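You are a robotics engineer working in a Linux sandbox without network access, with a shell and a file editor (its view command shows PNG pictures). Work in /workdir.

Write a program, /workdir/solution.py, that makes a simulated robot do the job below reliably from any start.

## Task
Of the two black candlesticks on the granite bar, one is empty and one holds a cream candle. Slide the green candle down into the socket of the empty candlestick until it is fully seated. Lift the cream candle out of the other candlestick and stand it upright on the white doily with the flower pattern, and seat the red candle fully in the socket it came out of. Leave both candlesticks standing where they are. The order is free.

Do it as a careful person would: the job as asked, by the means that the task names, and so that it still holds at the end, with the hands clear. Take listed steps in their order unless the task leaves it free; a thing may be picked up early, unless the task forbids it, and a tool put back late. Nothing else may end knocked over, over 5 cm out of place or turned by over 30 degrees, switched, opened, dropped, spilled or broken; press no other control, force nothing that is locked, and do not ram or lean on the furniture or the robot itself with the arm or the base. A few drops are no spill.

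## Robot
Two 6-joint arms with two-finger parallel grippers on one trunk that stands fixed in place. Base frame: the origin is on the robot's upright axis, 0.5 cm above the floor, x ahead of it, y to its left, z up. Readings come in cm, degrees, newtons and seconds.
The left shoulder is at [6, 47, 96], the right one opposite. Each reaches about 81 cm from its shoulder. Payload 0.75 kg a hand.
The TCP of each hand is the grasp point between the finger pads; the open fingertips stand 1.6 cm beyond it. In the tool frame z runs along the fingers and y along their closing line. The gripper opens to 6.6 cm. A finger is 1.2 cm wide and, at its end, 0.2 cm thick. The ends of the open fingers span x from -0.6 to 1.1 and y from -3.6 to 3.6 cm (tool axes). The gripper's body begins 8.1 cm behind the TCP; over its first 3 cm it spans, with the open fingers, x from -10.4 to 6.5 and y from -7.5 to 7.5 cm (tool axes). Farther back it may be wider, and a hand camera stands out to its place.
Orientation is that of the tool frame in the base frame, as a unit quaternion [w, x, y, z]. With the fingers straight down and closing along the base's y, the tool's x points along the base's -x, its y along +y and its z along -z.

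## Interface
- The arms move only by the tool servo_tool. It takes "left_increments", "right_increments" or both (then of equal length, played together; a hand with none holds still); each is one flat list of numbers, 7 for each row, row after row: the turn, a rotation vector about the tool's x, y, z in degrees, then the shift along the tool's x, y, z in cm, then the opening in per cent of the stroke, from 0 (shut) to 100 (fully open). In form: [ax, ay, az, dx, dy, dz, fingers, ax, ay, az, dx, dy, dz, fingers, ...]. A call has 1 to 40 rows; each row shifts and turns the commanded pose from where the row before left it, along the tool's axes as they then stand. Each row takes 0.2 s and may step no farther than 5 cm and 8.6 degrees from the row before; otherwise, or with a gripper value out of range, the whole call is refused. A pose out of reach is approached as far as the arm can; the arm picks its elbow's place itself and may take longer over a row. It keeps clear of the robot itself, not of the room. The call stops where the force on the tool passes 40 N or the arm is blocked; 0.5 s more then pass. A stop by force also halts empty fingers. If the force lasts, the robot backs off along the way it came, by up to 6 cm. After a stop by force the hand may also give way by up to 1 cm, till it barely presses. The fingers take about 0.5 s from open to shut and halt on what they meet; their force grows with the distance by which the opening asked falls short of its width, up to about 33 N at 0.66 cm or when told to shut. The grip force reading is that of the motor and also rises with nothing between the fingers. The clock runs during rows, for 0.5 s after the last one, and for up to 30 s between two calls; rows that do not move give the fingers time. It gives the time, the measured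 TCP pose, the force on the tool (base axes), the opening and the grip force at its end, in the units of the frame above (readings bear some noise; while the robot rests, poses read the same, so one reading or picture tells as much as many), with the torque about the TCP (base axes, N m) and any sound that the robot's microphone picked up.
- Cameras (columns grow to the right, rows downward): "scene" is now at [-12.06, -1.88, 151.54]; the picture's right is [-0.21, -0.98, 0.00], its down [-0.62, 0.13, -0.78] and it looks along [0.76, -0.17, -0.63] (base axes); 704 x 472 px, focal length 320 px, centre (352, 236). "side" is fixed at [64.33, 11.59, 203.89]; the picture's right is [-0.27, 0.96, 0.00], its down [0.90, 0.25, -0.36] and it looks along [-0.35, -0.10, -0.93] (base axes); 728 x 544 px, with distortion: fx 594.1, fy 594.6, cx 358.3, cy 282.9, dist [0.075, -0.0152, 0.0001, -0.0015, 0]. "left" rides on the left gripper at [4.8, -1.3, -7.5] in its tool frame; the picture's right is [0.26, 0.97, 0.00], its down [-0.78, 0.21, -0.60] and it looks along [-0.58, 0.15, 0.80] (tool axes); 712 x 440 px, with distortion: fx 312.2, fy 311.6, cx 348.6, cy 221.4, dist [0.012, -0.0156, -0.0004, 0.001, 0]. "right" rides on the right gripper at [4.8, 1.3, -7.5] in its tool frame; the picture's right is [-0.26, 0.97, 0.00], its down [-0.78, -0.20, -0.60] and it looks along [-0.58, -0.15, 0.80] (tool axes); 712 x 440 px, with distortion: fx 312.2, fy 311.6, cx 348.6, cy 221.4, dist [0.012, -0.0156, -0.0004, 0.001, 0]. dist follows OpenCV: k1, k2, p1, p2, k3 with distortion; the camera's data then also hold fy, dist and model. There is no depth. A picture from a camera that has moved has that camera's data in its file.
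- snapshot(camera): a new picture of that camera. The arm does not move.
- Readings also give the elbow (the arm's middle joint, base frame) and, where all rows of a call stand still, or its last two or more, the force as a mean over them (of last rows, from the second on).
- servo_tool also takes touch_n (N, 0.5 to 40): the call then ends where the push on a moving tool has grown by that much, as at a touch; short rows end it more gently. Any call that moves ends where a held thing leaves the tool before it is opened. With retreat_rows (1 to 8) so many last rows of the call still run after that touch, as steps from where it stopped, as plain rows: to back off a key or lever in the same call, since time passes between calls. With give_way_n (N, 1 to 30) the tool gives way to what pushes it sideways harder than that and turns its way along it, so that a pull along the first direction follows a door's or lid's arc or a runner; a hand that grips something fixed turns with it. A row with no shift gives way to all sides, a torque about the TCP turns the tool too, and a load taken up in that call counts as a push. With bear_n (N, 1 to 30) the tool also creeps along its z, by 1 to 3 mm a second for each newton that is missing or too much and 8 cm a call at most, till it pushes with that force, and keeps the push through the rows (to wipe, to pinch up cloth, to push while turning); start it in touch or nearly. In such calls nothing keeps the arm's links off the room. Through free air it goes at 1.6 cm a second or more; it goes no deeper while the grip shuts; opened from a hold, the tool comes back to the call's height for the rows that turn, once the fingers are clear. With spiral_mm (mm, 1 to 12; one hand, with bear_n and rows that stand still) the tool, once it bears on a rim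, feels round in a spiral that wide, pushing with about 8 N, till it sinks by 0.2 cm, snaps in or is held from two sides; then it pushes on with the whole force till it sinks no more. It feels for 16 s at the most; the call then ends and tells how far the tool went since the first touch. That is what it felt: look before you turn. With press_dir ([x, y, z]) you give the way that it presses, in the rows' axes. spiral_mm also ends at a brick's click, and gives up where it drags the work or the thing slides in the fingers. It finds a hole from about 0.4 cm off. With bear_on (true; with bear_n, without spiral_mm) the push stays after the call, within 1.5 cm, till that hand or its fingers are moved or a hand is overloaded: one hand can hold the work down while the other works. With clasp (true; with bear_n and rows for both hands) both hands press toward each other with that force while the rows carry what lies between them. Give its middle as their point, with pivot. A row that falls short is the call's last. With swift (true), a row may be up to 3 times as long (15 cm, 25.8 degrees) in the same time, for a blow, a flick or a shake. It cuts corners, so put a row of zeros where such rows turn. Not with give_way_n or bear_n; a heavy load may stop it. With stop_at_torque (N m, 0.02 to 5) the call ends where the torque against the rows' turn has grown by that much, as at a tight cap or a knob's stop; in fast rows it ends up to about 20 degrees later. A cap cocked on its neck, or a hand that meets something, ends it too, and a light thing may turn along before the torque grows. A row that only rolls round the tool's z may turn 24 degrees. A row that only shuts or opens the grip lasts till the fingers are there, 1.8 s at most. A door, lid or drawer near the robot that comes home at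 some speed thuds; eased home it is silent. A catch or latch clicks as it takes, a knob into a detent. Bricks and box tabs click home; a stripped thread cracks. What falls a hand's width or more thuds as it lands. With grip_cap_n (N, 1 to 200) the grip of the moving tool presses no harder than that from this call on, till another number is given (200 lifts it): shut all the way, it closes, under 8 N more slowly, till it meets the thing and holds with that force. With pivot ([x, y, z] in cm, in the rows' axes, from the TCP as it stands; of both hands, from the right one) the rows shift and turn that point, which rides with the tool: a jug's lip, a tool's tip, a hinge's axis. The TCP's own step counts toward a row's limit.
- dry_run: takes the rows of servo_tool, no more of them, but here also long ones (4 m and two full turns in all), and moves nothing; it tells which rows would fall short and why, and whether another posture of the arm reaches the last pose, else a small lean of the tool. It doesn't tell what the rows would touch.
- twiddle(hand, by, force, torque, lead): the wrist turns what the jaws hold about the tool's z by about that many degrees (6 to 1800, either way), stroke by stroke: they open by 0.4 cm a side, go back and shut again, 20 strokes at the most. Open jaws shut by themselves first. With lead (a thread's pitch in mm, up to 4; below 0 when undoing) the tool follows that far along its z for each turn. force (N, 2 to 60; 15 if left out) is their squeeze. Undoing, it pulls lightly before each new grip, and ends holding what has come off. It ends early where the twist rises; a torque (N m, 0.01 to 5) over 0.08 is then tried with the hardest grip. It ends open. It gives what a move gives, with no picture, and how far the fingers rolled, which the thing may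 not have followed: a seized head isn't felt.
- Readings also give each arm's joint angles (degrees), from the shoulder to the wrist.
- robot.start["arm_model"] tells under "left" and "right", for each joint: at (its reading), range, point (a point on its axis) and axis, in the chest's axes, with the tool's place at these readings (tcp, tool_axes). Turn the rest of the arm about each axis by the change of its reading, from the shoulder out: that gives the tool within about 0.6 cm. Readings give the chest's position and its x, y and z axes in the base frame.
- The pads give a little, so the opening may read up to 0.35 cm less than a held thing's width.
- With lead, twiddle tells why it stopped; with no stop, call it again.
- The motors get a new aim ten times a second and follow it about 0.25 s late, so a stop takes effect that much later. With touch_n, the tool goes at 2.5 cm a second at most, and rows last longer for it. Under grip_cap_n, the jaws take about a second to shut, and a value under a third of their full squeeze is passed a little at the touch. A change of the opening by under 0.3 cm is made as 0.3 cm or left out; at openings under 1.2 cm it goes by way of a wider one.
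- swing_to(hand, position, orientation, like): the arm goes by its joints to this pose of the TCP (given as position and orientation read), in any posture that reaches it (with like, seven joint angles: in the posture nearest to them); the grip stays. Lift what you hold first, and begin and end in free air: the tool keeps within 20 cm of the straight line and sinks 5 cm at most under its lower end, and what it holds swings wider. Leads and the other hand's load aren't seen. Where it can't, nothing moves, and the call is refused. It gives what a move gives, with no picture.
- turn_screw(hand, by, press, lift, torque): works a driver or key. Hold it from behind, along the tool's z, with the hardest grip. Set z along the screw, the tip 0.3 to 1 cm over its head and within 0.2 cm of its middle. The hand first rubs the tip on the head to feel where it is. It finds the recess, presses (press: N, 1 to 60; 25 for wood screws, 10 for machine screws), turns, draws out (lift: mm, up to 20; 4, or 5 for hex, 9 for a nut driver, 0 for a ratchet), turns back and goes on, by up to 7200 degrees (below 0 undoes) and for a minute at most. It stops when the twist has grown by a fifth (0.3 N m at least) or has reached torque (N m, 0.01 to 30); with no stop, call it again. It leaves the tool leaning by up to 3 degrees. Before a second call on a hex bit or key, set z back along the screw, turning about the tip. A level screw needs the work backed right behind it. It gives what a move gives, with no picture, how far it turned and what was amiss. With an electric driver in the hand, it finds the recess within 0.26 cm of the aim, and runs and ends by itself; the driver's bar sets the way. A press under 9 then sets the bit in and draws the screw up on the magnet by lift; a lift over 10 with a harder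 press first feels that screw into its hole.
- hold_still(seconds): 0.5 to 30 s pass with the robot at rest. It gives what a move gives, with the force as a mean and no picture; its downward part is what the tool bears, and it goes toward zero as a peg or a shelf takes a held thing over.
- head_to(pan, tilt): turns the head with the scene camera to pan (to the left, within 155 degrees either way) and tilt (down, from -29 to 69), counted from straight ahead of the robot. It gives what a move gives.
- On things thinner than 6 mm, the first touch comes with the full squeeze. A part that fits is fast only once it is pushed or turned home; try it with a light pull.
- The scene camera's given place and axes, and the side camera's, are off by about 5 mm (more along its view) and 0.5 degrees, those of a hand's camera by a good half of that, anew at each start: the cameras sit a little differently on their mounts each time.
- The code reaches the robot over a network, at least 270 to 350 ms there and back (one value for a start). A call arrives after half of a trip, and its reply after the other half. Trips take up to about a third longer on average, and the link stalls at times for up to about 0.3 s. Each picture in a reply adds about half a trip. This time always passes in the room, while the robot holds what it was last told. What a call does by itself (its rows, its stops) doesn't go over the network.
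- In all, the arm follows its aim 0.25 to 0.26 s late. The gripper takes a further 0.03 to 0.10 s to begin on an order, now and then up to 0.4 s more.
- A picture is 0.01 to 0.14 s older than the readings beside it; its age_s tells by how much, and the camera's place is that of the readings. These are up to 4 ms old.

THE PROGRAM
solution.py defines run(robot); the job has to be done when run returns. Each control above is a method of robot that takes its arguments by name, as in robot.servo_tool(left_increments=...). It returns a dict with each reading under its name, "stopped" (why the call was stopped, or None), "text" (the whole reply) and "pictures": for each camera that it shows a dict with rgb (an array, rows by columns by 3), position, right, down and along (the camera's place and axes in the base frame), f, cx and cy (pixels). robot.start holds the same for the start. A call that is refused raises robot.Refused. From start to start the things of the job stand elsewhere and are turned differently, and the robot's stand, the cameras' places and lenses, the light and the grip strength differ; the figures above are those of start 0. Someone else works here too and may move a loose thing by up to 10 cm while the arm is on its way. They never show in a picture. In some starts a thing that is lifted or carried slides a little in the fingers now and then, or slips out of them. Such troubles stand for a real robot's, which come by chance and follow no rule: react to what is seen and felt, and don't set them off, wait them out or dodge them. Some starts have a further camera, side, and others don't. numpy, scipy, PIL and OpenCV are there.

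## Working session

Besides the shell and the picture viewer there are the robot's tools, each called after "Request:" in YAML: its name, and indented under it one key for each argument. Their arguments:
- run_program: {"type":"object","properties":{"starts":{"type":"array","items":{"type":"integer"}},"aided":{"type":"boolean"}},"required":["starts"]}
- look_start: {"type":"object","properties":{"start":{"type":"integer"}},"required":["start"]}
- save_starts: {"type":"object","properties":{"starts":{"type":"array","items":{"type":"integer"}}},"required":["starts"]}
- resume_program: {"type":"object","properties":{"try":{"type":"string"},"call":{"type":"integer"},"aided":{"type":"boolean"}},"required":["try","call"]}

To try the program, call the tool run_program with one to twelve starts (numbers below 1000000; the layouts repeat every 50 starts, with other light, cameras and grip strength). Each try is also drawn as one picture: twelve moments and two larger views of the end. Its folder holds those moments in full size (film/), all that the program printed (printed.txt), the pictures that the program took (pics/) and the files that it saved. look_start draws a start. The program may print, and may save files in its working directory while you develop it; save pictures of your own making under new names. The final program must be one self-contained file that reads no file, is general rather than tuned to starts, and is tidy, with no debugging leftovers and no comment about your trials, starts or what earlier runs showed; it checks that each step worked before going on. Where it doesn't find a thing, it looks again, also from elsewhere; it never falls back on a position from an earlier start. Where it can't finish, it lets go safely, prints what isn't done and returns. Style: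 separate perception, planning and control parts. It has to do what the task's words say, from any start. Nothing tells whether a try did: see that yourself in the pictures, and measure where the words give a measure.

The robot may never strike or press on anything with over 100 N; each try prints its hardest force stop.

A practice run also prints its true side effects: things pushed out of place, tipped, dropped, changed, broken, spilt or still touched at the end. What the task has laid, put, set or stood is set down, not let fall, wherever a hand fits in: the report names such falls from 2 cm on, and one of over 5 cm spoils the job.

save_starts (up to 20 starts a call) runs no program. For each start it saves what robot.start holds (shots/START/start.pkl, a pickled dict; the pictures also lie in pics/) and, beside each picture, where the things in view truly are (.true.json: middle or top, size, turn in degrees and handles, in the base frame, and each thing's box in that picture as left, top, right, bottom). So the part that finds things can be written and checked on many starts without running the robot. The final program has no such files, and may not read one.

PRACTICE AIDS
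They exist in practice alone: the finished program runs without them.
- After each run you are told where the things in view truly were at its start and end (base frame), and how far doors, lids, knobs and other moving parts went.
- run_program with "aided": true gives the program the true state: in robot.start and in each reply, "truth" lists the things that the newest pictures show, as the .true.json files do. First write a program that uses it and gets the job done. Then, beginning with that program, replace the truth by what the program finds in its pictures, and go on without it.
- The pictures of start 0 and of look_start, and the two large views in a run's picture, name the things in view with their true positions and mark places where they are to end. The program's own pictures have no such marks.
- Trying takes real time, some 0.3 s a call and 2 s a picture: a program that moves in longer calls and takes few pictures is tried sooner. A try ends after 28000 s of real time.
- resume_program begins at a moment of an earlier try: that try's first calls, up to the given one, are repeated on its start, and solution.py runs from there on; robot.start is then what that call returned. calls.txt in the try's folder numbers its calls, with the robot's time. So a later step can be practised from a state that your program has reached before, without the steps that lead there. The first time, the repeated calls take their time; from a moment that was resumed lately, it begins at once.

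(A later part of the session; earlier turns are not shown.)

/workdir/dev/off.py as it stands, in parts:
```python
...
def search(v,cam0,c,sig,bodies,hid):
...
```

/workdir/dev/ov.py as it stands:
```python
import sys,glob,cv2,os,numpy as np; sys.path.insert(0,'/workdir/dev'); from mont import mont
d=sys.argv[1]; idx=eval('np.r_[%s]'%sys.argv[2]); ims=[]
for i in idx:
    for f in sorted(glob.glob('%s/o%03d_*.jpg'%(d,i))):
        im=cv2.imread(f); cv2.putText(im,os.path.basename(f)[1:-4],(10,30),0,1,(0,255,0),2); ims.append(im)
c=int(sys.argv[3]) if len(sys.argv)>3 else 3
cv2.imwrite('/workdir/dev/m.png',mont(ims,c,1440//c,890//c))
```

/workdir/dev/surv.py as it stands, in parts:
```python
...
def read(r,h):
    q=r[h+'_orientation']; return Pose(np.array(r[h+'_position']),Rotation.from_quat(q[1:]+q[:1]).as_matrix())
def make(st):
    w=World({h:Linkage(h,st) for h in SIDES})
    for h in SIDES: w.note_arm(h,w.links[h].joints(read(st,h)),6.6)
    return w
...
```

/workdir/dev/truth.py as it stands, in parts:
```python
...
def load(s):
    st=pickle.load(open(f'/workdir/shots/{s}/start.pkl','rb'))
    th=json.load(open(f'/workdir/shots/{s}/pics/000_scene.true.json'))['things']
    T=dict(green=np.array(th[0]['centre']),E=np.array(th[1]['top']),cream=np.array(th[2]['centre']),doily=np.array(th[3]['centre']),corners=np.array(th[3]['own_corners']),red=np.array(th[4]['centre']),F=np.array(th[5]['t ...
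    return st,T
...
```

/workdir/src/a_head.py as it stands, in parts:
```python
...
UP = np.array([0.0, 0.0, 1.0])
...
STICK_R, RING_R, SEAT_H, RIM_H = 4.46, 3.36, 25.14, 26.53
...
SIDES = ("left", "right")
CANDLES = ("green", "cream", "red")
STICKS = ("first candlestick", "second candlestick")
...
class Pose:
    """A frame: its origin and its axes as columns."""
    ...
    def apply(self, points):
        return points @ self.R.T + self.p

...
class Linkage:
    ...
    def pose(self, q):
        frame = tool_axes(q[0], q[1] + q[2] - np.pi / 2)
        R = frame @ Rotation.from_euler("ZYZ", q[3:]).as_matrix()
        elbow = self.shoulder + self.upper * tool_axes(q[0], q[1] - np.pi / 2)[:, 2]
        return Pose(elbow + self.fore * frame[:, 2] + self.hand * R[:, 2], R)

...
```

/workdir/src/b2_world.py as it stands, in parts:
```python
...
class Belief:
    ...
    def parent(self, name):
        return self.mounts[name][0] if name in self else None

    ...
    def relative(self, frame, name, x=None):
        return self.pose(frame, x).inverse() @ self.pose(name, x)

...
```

```bash
cd /workdir && cat > dev/stat.py <<'E'
import sys,re,glob,numpy as np
for d in sorted(glob.glob('runs/%s_start*'%sys.argv[1]),key=lambda s:int(s.split('start')[1])):
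    L=open(d+'/dev.txt').read().split('\n'); out=[]; cur=None
    for l in L:
        if l.startswith('PLAN'):
            cur=dict(n=' '.join(l.split()[1:5]).replace('cost ',''),risk=0,held=[],seat=None,F=0); out.append(cur)
        if cur is None: continue
        if 'route risk' in l: cur['risk']=max(cur['risk'],float(l.split()[-1]))
        if l.startswith('     held'):
            v=[float(x) for x in re.findall(r'-?\d+\.\d*',l)]; cur['held'].append(v[:5])
            if len(v)>5 and v[7]>1.2: cur['seat']=np.hypot(*v[5:7])
        m=re.search(r' F(\d+)$',l)
        if m: cur['F']=max(cur['F'],int(m[1]))
    print(d[5:],' | '.join('%s r%.1f F%d'%(c['n'],c['risk'],c['F'])+(' slide %.1f/%.0f'%(np.ptp(np.array(c['held'])[:,2]),np.ptp(np.array(c['held'])[:,3])) if c['held'] else '')+(' e%.2f'%c['seat'] if c['seat'] is not None else '') for c in out))
E
python3 dev/stat.py 010; grep -h "grip True" -A6 runs/010_*/dev.txt | grep held | cut -c1-60
```

```text
010_start1 green left 1.05 r0.7 F26 slide 0.0/1 e0.01 | cream right 0.61 r0.8 F34 slide 0.0/0 e0.09 | red right 0.06 r0.3 F21 slide 0.1/2 e0.13
010_start3 green left 1.44 r0.8 F26 slide 0.0/0 e0.07 | cream right 0.15 r0.6 F30 slide 0.0/0 e0.25 | red right 0.03 r0.3 F25 slide 0.0/1 e0.07
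010_start4 green left 0.25 r0.3 F26 slide 0.0/0 e0.07 | cream right 0.10 r0.6 F28 slide 0.0/0 e0.11 | red right 0.03 r0.3 F21 slide 0.0/0 e0.07
010_start5 green left 1.25 r0.3 F34 slide 0.1/1 e0.01 | cream right 0.04 r0.7 F25 slide 0.3/1 e0.30 | red right 0.03 r0.3 F23 slide 0.1/3 e0.06
010_start6 green left 0.25 r0.3 F8 | green left 0.19 r0.3 F28 slide 0.0/1 e0.05 | cream right 0.29 r0.7 F27 slide 0.0/1 e0.25 | red right 0.03 r0.3 F26 slide 0.0/1 e0.06
010_start8 green left 0.03 r0.3 F24 slide 0.0/0 e0.10 | cream right 0.21 r0.7 F33 slide 0.0/0 e0.16 | red right 0.03 r0.3 F30 slide 0.0/1 e0.07
010_start9 green left 0.05 r0.3 F22 slide 0.3/1 e0.01 | cream right 0.13 r0.7 F29 slide 0.3/2 e0.10 | red right 0.03 r0.3 F30 slide 0.0/0 e0.07
010_start10 green left 0.03 r0.3 F19 slide 0.1/2 e0.01 | cream right 0.16 r0.7 F31 slide 0.2/1 e0.14 | red right 0.02 r0.3 F24 slide 0.0/0 e0.12
     held [ 0.19 -0.04  3.68] pitch 36.7 roll 0.7 []
     held [0.22 0.22 3.43] pitch 40.4 roll -0.3 [array([-0.0
     held [0.06 0.2  3.67] pitch 45.8 roll 2.2 []
     held [ 0.23 -0.22  3.75] pitch 45.0 roll -0.3 []
     held [-0.02  0.12  3.73] pitch 46.0 roll 0.3 [array([-0
     held [0.06 0.22 3.61] pitch 52.3 roll 0.4 []
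     held [ 0.02 -0.24  3.74] pitch 29.8 roll -0.7 []
     held [0.19 0.27 3.69] pitch 42.0 roll -0.2 [array([0.03
     held [0.17 0.03 3.65] pitch 45.9 roll -0.8 []
     held [ 0.25 -0.1   3.73] pitch 33.6 roll 1.3 []
     held [-0.01  0.18  3.78] pitch 45.3 roll -0.7 [array([0
     held [0.02 0.24 3.61] pitch 45.3 roll 2.1 []
     held [-0.04 -0.17  3.84] pitch 26.0 roll 0.4 []
     held [0.01 0.27 3.55] pitch 50.2 roll 0.1 [array([ 0.3 
     held [-0.03  0.35  3.79] pitch 46.7 roll 0.4 []
     held [-0.01 -0.19  3.77] pitch 31.2 roll -0.6 []
     held [0.05 0.22 3.77] pitch 37.5 roll 0.8 [array([0.22,
     held [0.21 0.1  3.71] pitch 42.0 roll 0.1 []
     held [ 0.26 -0.11  3.57] pitch 46.4 roll -0.1 []
     held [0.   0.22 3.65] pitch 43.3 roll -0.3 [array([ 0.0
     held [0.05 0.33 3.81] pitch 45.4 roll 1.6 []
     held [-0.08 -0.31  3.67] pitch 41.2 roll -0.5 []
     held [0.2  0.23 4.31] pitch 40.9 roll 0.9 [array([-0.1 
     held [0.21 0.11 3.72] pitch 42.7 roll 0.0 []
```

```bash
cd /workdir && cat dev/truth.py dev/runs.py dev/mont.py; grep -l "left the tool" runs/*/printed.txt runs/*/dev.txt 2>/dev/null; python3 - <<'E'
import pickle
st=pickle.load(open('shots/0/start.pkl','rb'))
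print(st['arm_model']['left']['range'], st['arm_model']['left']['at'])
print([k for k in st])
E
```

```text
import json,pickle,glob,numpy as np
def load(s):
    st=pickle.load(open(f'/workdir/shots/{s}/start.pkl','rb'))
    th=json.load(open(f'/workdir/shots/{s}/pics/000_scene.true.json'))['things']
    T=dict(green=np.array(th[0]['centre']),E=np.array(th[1]['top']),cream=np.array(th[2]['centre']),doily=np.array(th[3]['centre']),corners=np.array(th[3]['own_corners']),red=np.array(th[4]['centre']),F=np.array(th[5]['top']),z=th[0]['foot_top_z'][0],all=th)
    return st,T
if __name__=='__main__':
  for s in range(40):
    st,T=load(s)
    d=lambda a,b:np.linalg.norm(T[a][:2]-T[b][:2])
    L=np.array([6,47]);R=np.array([6,-47])
    c=T['corners'];yaw=np.degrees(np.arctan2(*(c[1]-c[0])[1::-1]))
    print(s,'side' in st['pictures'],'z',T['z'],'yaw %.0f'%yaw,'G',T['green'][:2],'E',T['E'][:2],'F',T['F'][:2],'R',T['red'][:2],'D',T['doily'][:2],'GE %.0f GF %.0f EF %.0f RF %.0f RE %.0f'%(d('green','E'),d('green','F'),d('E','F'),d('red','F'),d('red','E')),'| L: G %.0f E %.0f F %.0f'%tuple(np.linalg.norm(T[k][:2]-L) for k in ['green','E','F']),'R: G %.0f F %.0f R %.0f D %.0f'%tuple(np.linalg.norm(T[k][:2]-R) for k in ['green','F','red','doily']))
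import pickle,glob,os,cv2,numpy as np
def load_run(d):
    """list of dicts for each snapshot"""
    log=pickle.load(open(d+'/log.pkl','rb'))
    files=sorted((f for f in glob.glob(d+'/pics/*.png') if not os.path.basename(f).startswith('000_')),key=lambda f:int(os.path.basename(f).split('_')[0]))
    out=[];tag='';last=log[0][2];note={}
    for name,k,r in log:
        if name=='note':
            if k!='cmd': tag=k; note=r
        elif name=='snapshot':
            f=files.pop(0); assert k['camera'] in f,(f,k)
            out.append(dict(tag=tag,note=note,cam=k['camera'],file=f,pic=r['pictures'][k['camera']],truth=r.get('truth'),read=last))
        elif 'left_position' in r: last=r
    return log,out
def pic(s):
    p=dict(s['pic']); p['rgb']=cv2.imread(s['file'])[:,:,::-1].copy(); return p
if __name__=='__main__':
    import sys; from mont import mont
    log,S=load_run(sys.argv[1]); ims=[]
    idx=eval('np.r_[%s]'%sys.argv[2]) if len(sys.argv)>2 else range(len(S))
    for i in idx:
        if i>=len(S): break
        s=S[i]; im=cv2.imread(s['file']); im=(255*(im/255.)**.7).astype(np.uint8)
        if s['cam'] in('left','right'): im=im[::-1,::-1].copy()
        cv2.putText(im,'%d %s'%(i,s['tag']),(10,30),0,1,(0,255,255),2); ims.append(im)
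    c=int(sys.argv[3]) if len(sys.argv)>3 else 3
    cv2.imwrite('/workdir/dev/m.png',mont(ims,c,1500//c,930//c))
import pickle,numpy as np,cv2,sys
def mont(ims,cols,w,h):
    ims=[cv2.resize(i,(w,h),interpolation=cv2.INTER_AREA) for i in ims]
    while len(ims)%cols: ims.append(np.zeros_like(ims[0]))
    return np.vstack([np.hstack(ims[i:i+cols]) for i in range(0,len(ims),cols)])
if __name__=='__main__':
    ims=[]
    for s in range(12):
        st=pickle.load(open(f'shots/{s}/start.pkl','rb'))
        im=st['pictures']['scene']['rgb'][:,:,::-1].copy()
        cv2.putText(im,str(s),(10,30),0,1,(0,255,255),2)
        ims.append(im)
    cv2.imwrite('dev/m.png',mont(ims,3,620,416))
runs/004_start0/printed.txt
runs/009_start0/printed.txt
runs/009_start0/dev.txt
[[-175.0, 175.0], [-104.0, 70.0], [0.0, 0.0], [2.0, 178.0], [-175.0, 175.0], [-105.0, 126.0], [-175.0, 175.0]] [-0.16, -19.29, 0.0, 90.99, -0.01, 108.85, -0.16]
['stopped', 'text', 'clock', 'left_position', 'left_orientation', 'left_wrist_force', 'left_wrist_torque', 'left_grip_width', 'left_finger_force', 'left_joint angles', 'left_elbow', 'right_position', 'right_orientation', 'right_wrist_force', 'right_wrist_torque', 'right_grip_width', 'right_finger_force', 'right_joint angles', 'right_elbow', 'chest position', 'chest axes', 'head pan, tilt', 'pictures', 'arm_model']
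```

```bash
cd /workdir && wc -l src/*.py solution.py && python3 dev/ov.py runs/009_start0 9,10,11,12,13,15 3 && cat runs/004_start0/printed.txt | cut -c1-200 | head -20
```

```text
   147 src/a_head.py
   229 src/b1_view.py
   292 src/b2_world.py
   166 src/c_plan.py
   265 src/d_control.py
    76 src/z_dev.py
  1176 solution.py
  2351 total
Transfer(cost=np.float64(0.07247863774892438), side='left', pitch=np.float64(0.6632251157578453), take_heading=np.float64(-0.4006811814919392), put_heading=np.float64(-0.6486205179939731), goal=array(
green pre9 lag [-0.28 -0.23 -0.3 ] [-0.44  0.33  0.33  1.01 -0.36 -0.95] candle-tcp [ 6.25 -3.   -5.84] tilt 0 w 6.61 0.0 F [0.0, 0.6, 6.3]
green pre4 lag [ 0.18 -0.54  0.28] [ 0.02  0.33 -0.93  0.02 -0.35 -0.1 ] candle-tcp [ 3.45 -1.92 -2.49] tilt 0 w 6.61 0.1 F [-7.9, 9.6, 1.8]
green at lag [ 0.2  -0.38  0.26] [ 0.11  0.14 -0.66  0.28 -0.39 -0.43] candle-tcp [ 0.2  -0.38  0.26] tilt 0 w 6.61 0.1 F [-8.9, 10.5, 3.2]
green shut lag [ 0.13 -0.28  0.3 ] [ 0.03 -0.04 -0.44  0.25 -0.21 -0.16] candle-tcp [ 0.13 -0.28  0.4 ] tilt 0 w 5.27 32.1 F [-4.9, 5.9, 3.2]
green lifted lag [ 0.2  -0.32  2.01] [ 0.03 -2.09 -0.51 -0.03 -0.09 -0.24] candle-tcp [ 0.1  -0.32  0.41] tilt 1 w 5.27 32.9 F [-1.1, 1.1, -10.2]
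   STOPPED stopped in row 9 (left hand): the held thing left the tool; the commanded pose is now the measured one
   SOUND ['heard: thud']
green view lag [0. 0. 0.] [0. 0. 0. 0. 0. 0.] candle-tcp [ -2.78  -3.63 -11.87] tilt 0 w 0.0 24.2 F [-3.3, 5.2, -1.9]
green dz 4.0 err [-17.5    2.3  -25.15] lag [ 2.86 -0.37  3.49] [ 1.77  1.99 -4.94 -1.04  3.76  2.13] candle-tcp [-17.42  -1.7  -37.53] tilt 0 w 0.0 24.4 F [-9.5, 6.0, -7.9]
green dz 2.6 err [-17.5    2.3  -25.15] lag [20.24 -2.61 31.74] [ 9.88 -1.72 -6.3  -7.31  7.44  7.87] candle-tcp [-17.54  -1.64 -37.03] tilt 0 w 0.0 24.1 F [-9.0, 5.8, -8.6]
green dz 2.0 err [-17.5    2.3  -25.15] lag [37.79 -5.02 58.64] [ 14.37  -4.04  -4.37 -10.62   7.96  10.32] candle-tcp [-17.49  -1.75 -37.28] tilt 0 w 0.0 23.8 F [-9.3, 6.4, -8.5]
green dz 1.0 err [-17.5    2.3  -25.15] lag [55.26 -7.47 84.72] [ 17.13  -4.76  -4.1  -12.75   8.45  11.89] candle-tcp [-17.52  -1.9  -37.35] tilt 0 w 0.0 23.7 F [-8.2, 5.1, -4.9]
green dz 0.3 err [-17.5    2.3  -25.15] lag [ 72.73  -9.81 110.17] [ 19.17  -6.04  -2.11 -14.45   7.73  12.97] candle-tcp [-17.55  -1.94 -37.35] tilt 0 w 0.0 24.2 F [-5.8, 3.4, -4.2]
green dz 0.0 err [-17.5    2.3  -25.15] lag [ 90.17 -12.2  135.24] [ 20.48  -5.71  -2.93 -15.4    8.49  13.78] candle-tcp [-17.61  -2.03 -37.43] tilt 0 w 0.0 23.9 F [-5.2, 1.9, -1.7]
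green open lag [ 90.46 -12.34 134.72] [ 20.53  -5.77  -1.7  -15.34   7.78  13.88] candle-tcp [-17.32  -2.17 -37.95] tilt 0 w 6.59 0.1 F [-2.5, 2.3, 0.2]
green END [-17.5    2.3  -25.15] 0
Transfer(cost=np.float64(0.4110689726479907), side='right', pitch=np.float64(0.8028514559173916), take_heading=np.float64(0.875245703092076), put_heading=np.float64(0.41589865411786053), goal=array([ 
cream pre9 lag [0.31 0.09 0.42] [-0.67  0.09 -0.41  0.92 -0.78 -0.48] candle-tcp [ 4.32  4.89 -6.05] tilt 0 w 6.61 0.1 F [-6.9, -8.4, -8.7]
cream pre4 lag [ 0.48 -0.03 -0.13] [-0.91  0.3   0.08  1.05 -0.68 -0.59] candle-tcp [ 2.48  2.37 -3.37] tilt 0 w 6.61 0.0 F [-0.3, 0.4, 7.2]
```

View /workdir/dev/m.png

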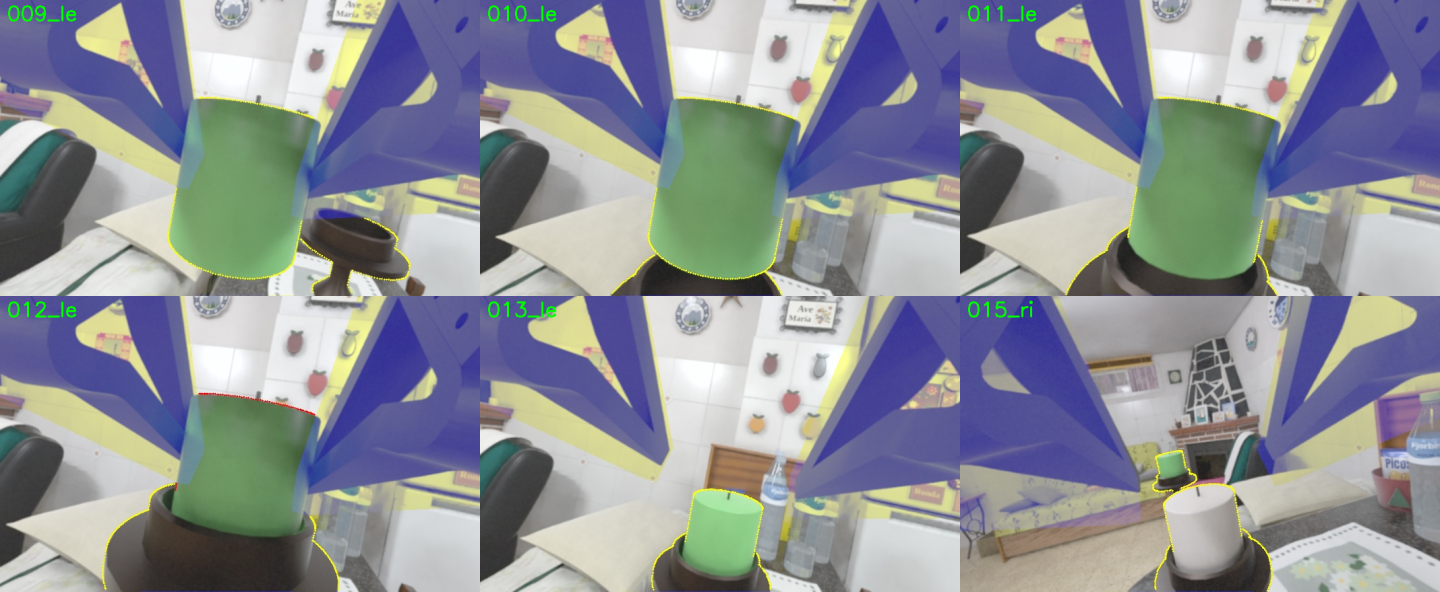

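```bash
cd /workdir && cat > dev/innov.py <<'E'
import sys,glob,pickle; sys.path.insert(0,'/workdir/dev')
from surv import *
for d in sorted(glob.glob('runs/0%s_start*'%sys.argv[1])):
    log=pickle.load(open(d+'/log.pkl','rb')); w=make(log[0][2]); prev=None; out=[]
    for name,n,s in log:
        if name!='state': continue
        w.x,w.P,m,w.joints,w.openings=s; w.mounts={k:(v[0],Pose(v[1],v[2])) for k,v in m.items()}
        for c in ('green','red'):
            h=w.parent(c)
            if h in SIDES and w.pose(c).p[2]>108:
                st=min(STICKS,key=lambda s:np.linalg.norm(w.pose(s).p[:2]-w.pose(c).p[:2])+100*any(w.parent(x)==s for x in CANDLES))
                e=w.pose(h).R@(w.relative(h,st).apply(SEAT_H*UP)-w.relative(h,st,prev).apply(SEAT_H*UP))
                out.append('%s %.2f/%.2f'%(c[0],np.hypot(*e[:2]),e[2]))
        prev=w.x.copy()
    print(d[5:],' '.join(out))
E
python3 dev/innov.py 09; python3 dev/innov.py 10
```

```text
009_start0 g 0.19/-0.02 g 0.01/0.01 g 0.02/-0.03 g 0.03/0.00
009_start2 g 0.15/-0.03 g 0.00/-0.00 g 0.06/0.02 g 0.03/-0.01 r 0.25/-0.00 r 0.10/0.09 r 0.01/-0.02 r 0.02/-0.02
009_start7 g 0.39/0.28 g 0.00/0.00 g 0.24/-0.04 g 0.00/0.00 g 0.03/-0.01 r 0.08/-0.00 r 0.03/0.03 r 0.05/0.01 r 0.10/0.01
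010_start1 g 0.35/0.07 g 0.00/-0.00 g 0.09/-0.01 g 0.02/0.00 g 0.03/-0.02 r 0.04/0.03 r 0.05/-0.02 r 0.02/0.02 r 0.03/-0.01
010_start10 g 0.08/0.24 g 0.00/0.00 g 0.09/0.05 g 0.01/-0.03 r 0.13/0.18 r 0.06/0.05 r 0.01/0.01 r 0.01/-0.00
010_start3 g 0.03/0.15 g 0.00/0.00 g 0.08/0.08 g 0.01/0.02 r 0.21/-0.11 r 0.05/0.05 r 0.02/-0.01 r 0.03/0.01
010_start4 g 0.04/0.10 g 0.00/-0.00 g 0.03/0.01 g 0.06/-0.04 r 0.03/0.12 r 0.04/-0.00 r 0.02/0.03 r 0.01/-0.02
010_start5 g 0.12/0.18 g 0.00/-0.00 g 0.00/-0.00 g 0.12/-0.05 r 0.12/-0.02 r 0.03/-0.06 r 0.03/0.01 r 0.00/-0.00
010_start6 g 0.11/-0.03 g 0.02/0.06 g 0.03/-0.02 g 0.01/-0.02 r 0.10/-0.08 r 0.10/-0.01 r 0.05/0.07 r 0.04/-0.01
010_start8 g 0.14/0.10 g 0.10/0.10 g 0.02/-0.05 g 0.04/-0.01 r 0.09/-0.03 r 0.00/0.00 r 0.03/0.06 r 0.11/-0.00
010_start9 g 0.10/0.01 g 0.00/0.00 g 0.07/-0.06 g 0.01/-0.02 r 0.01/0.21 r 0.00/-0.00 r 0.08/-0.03 r 0.05/-0.00
```

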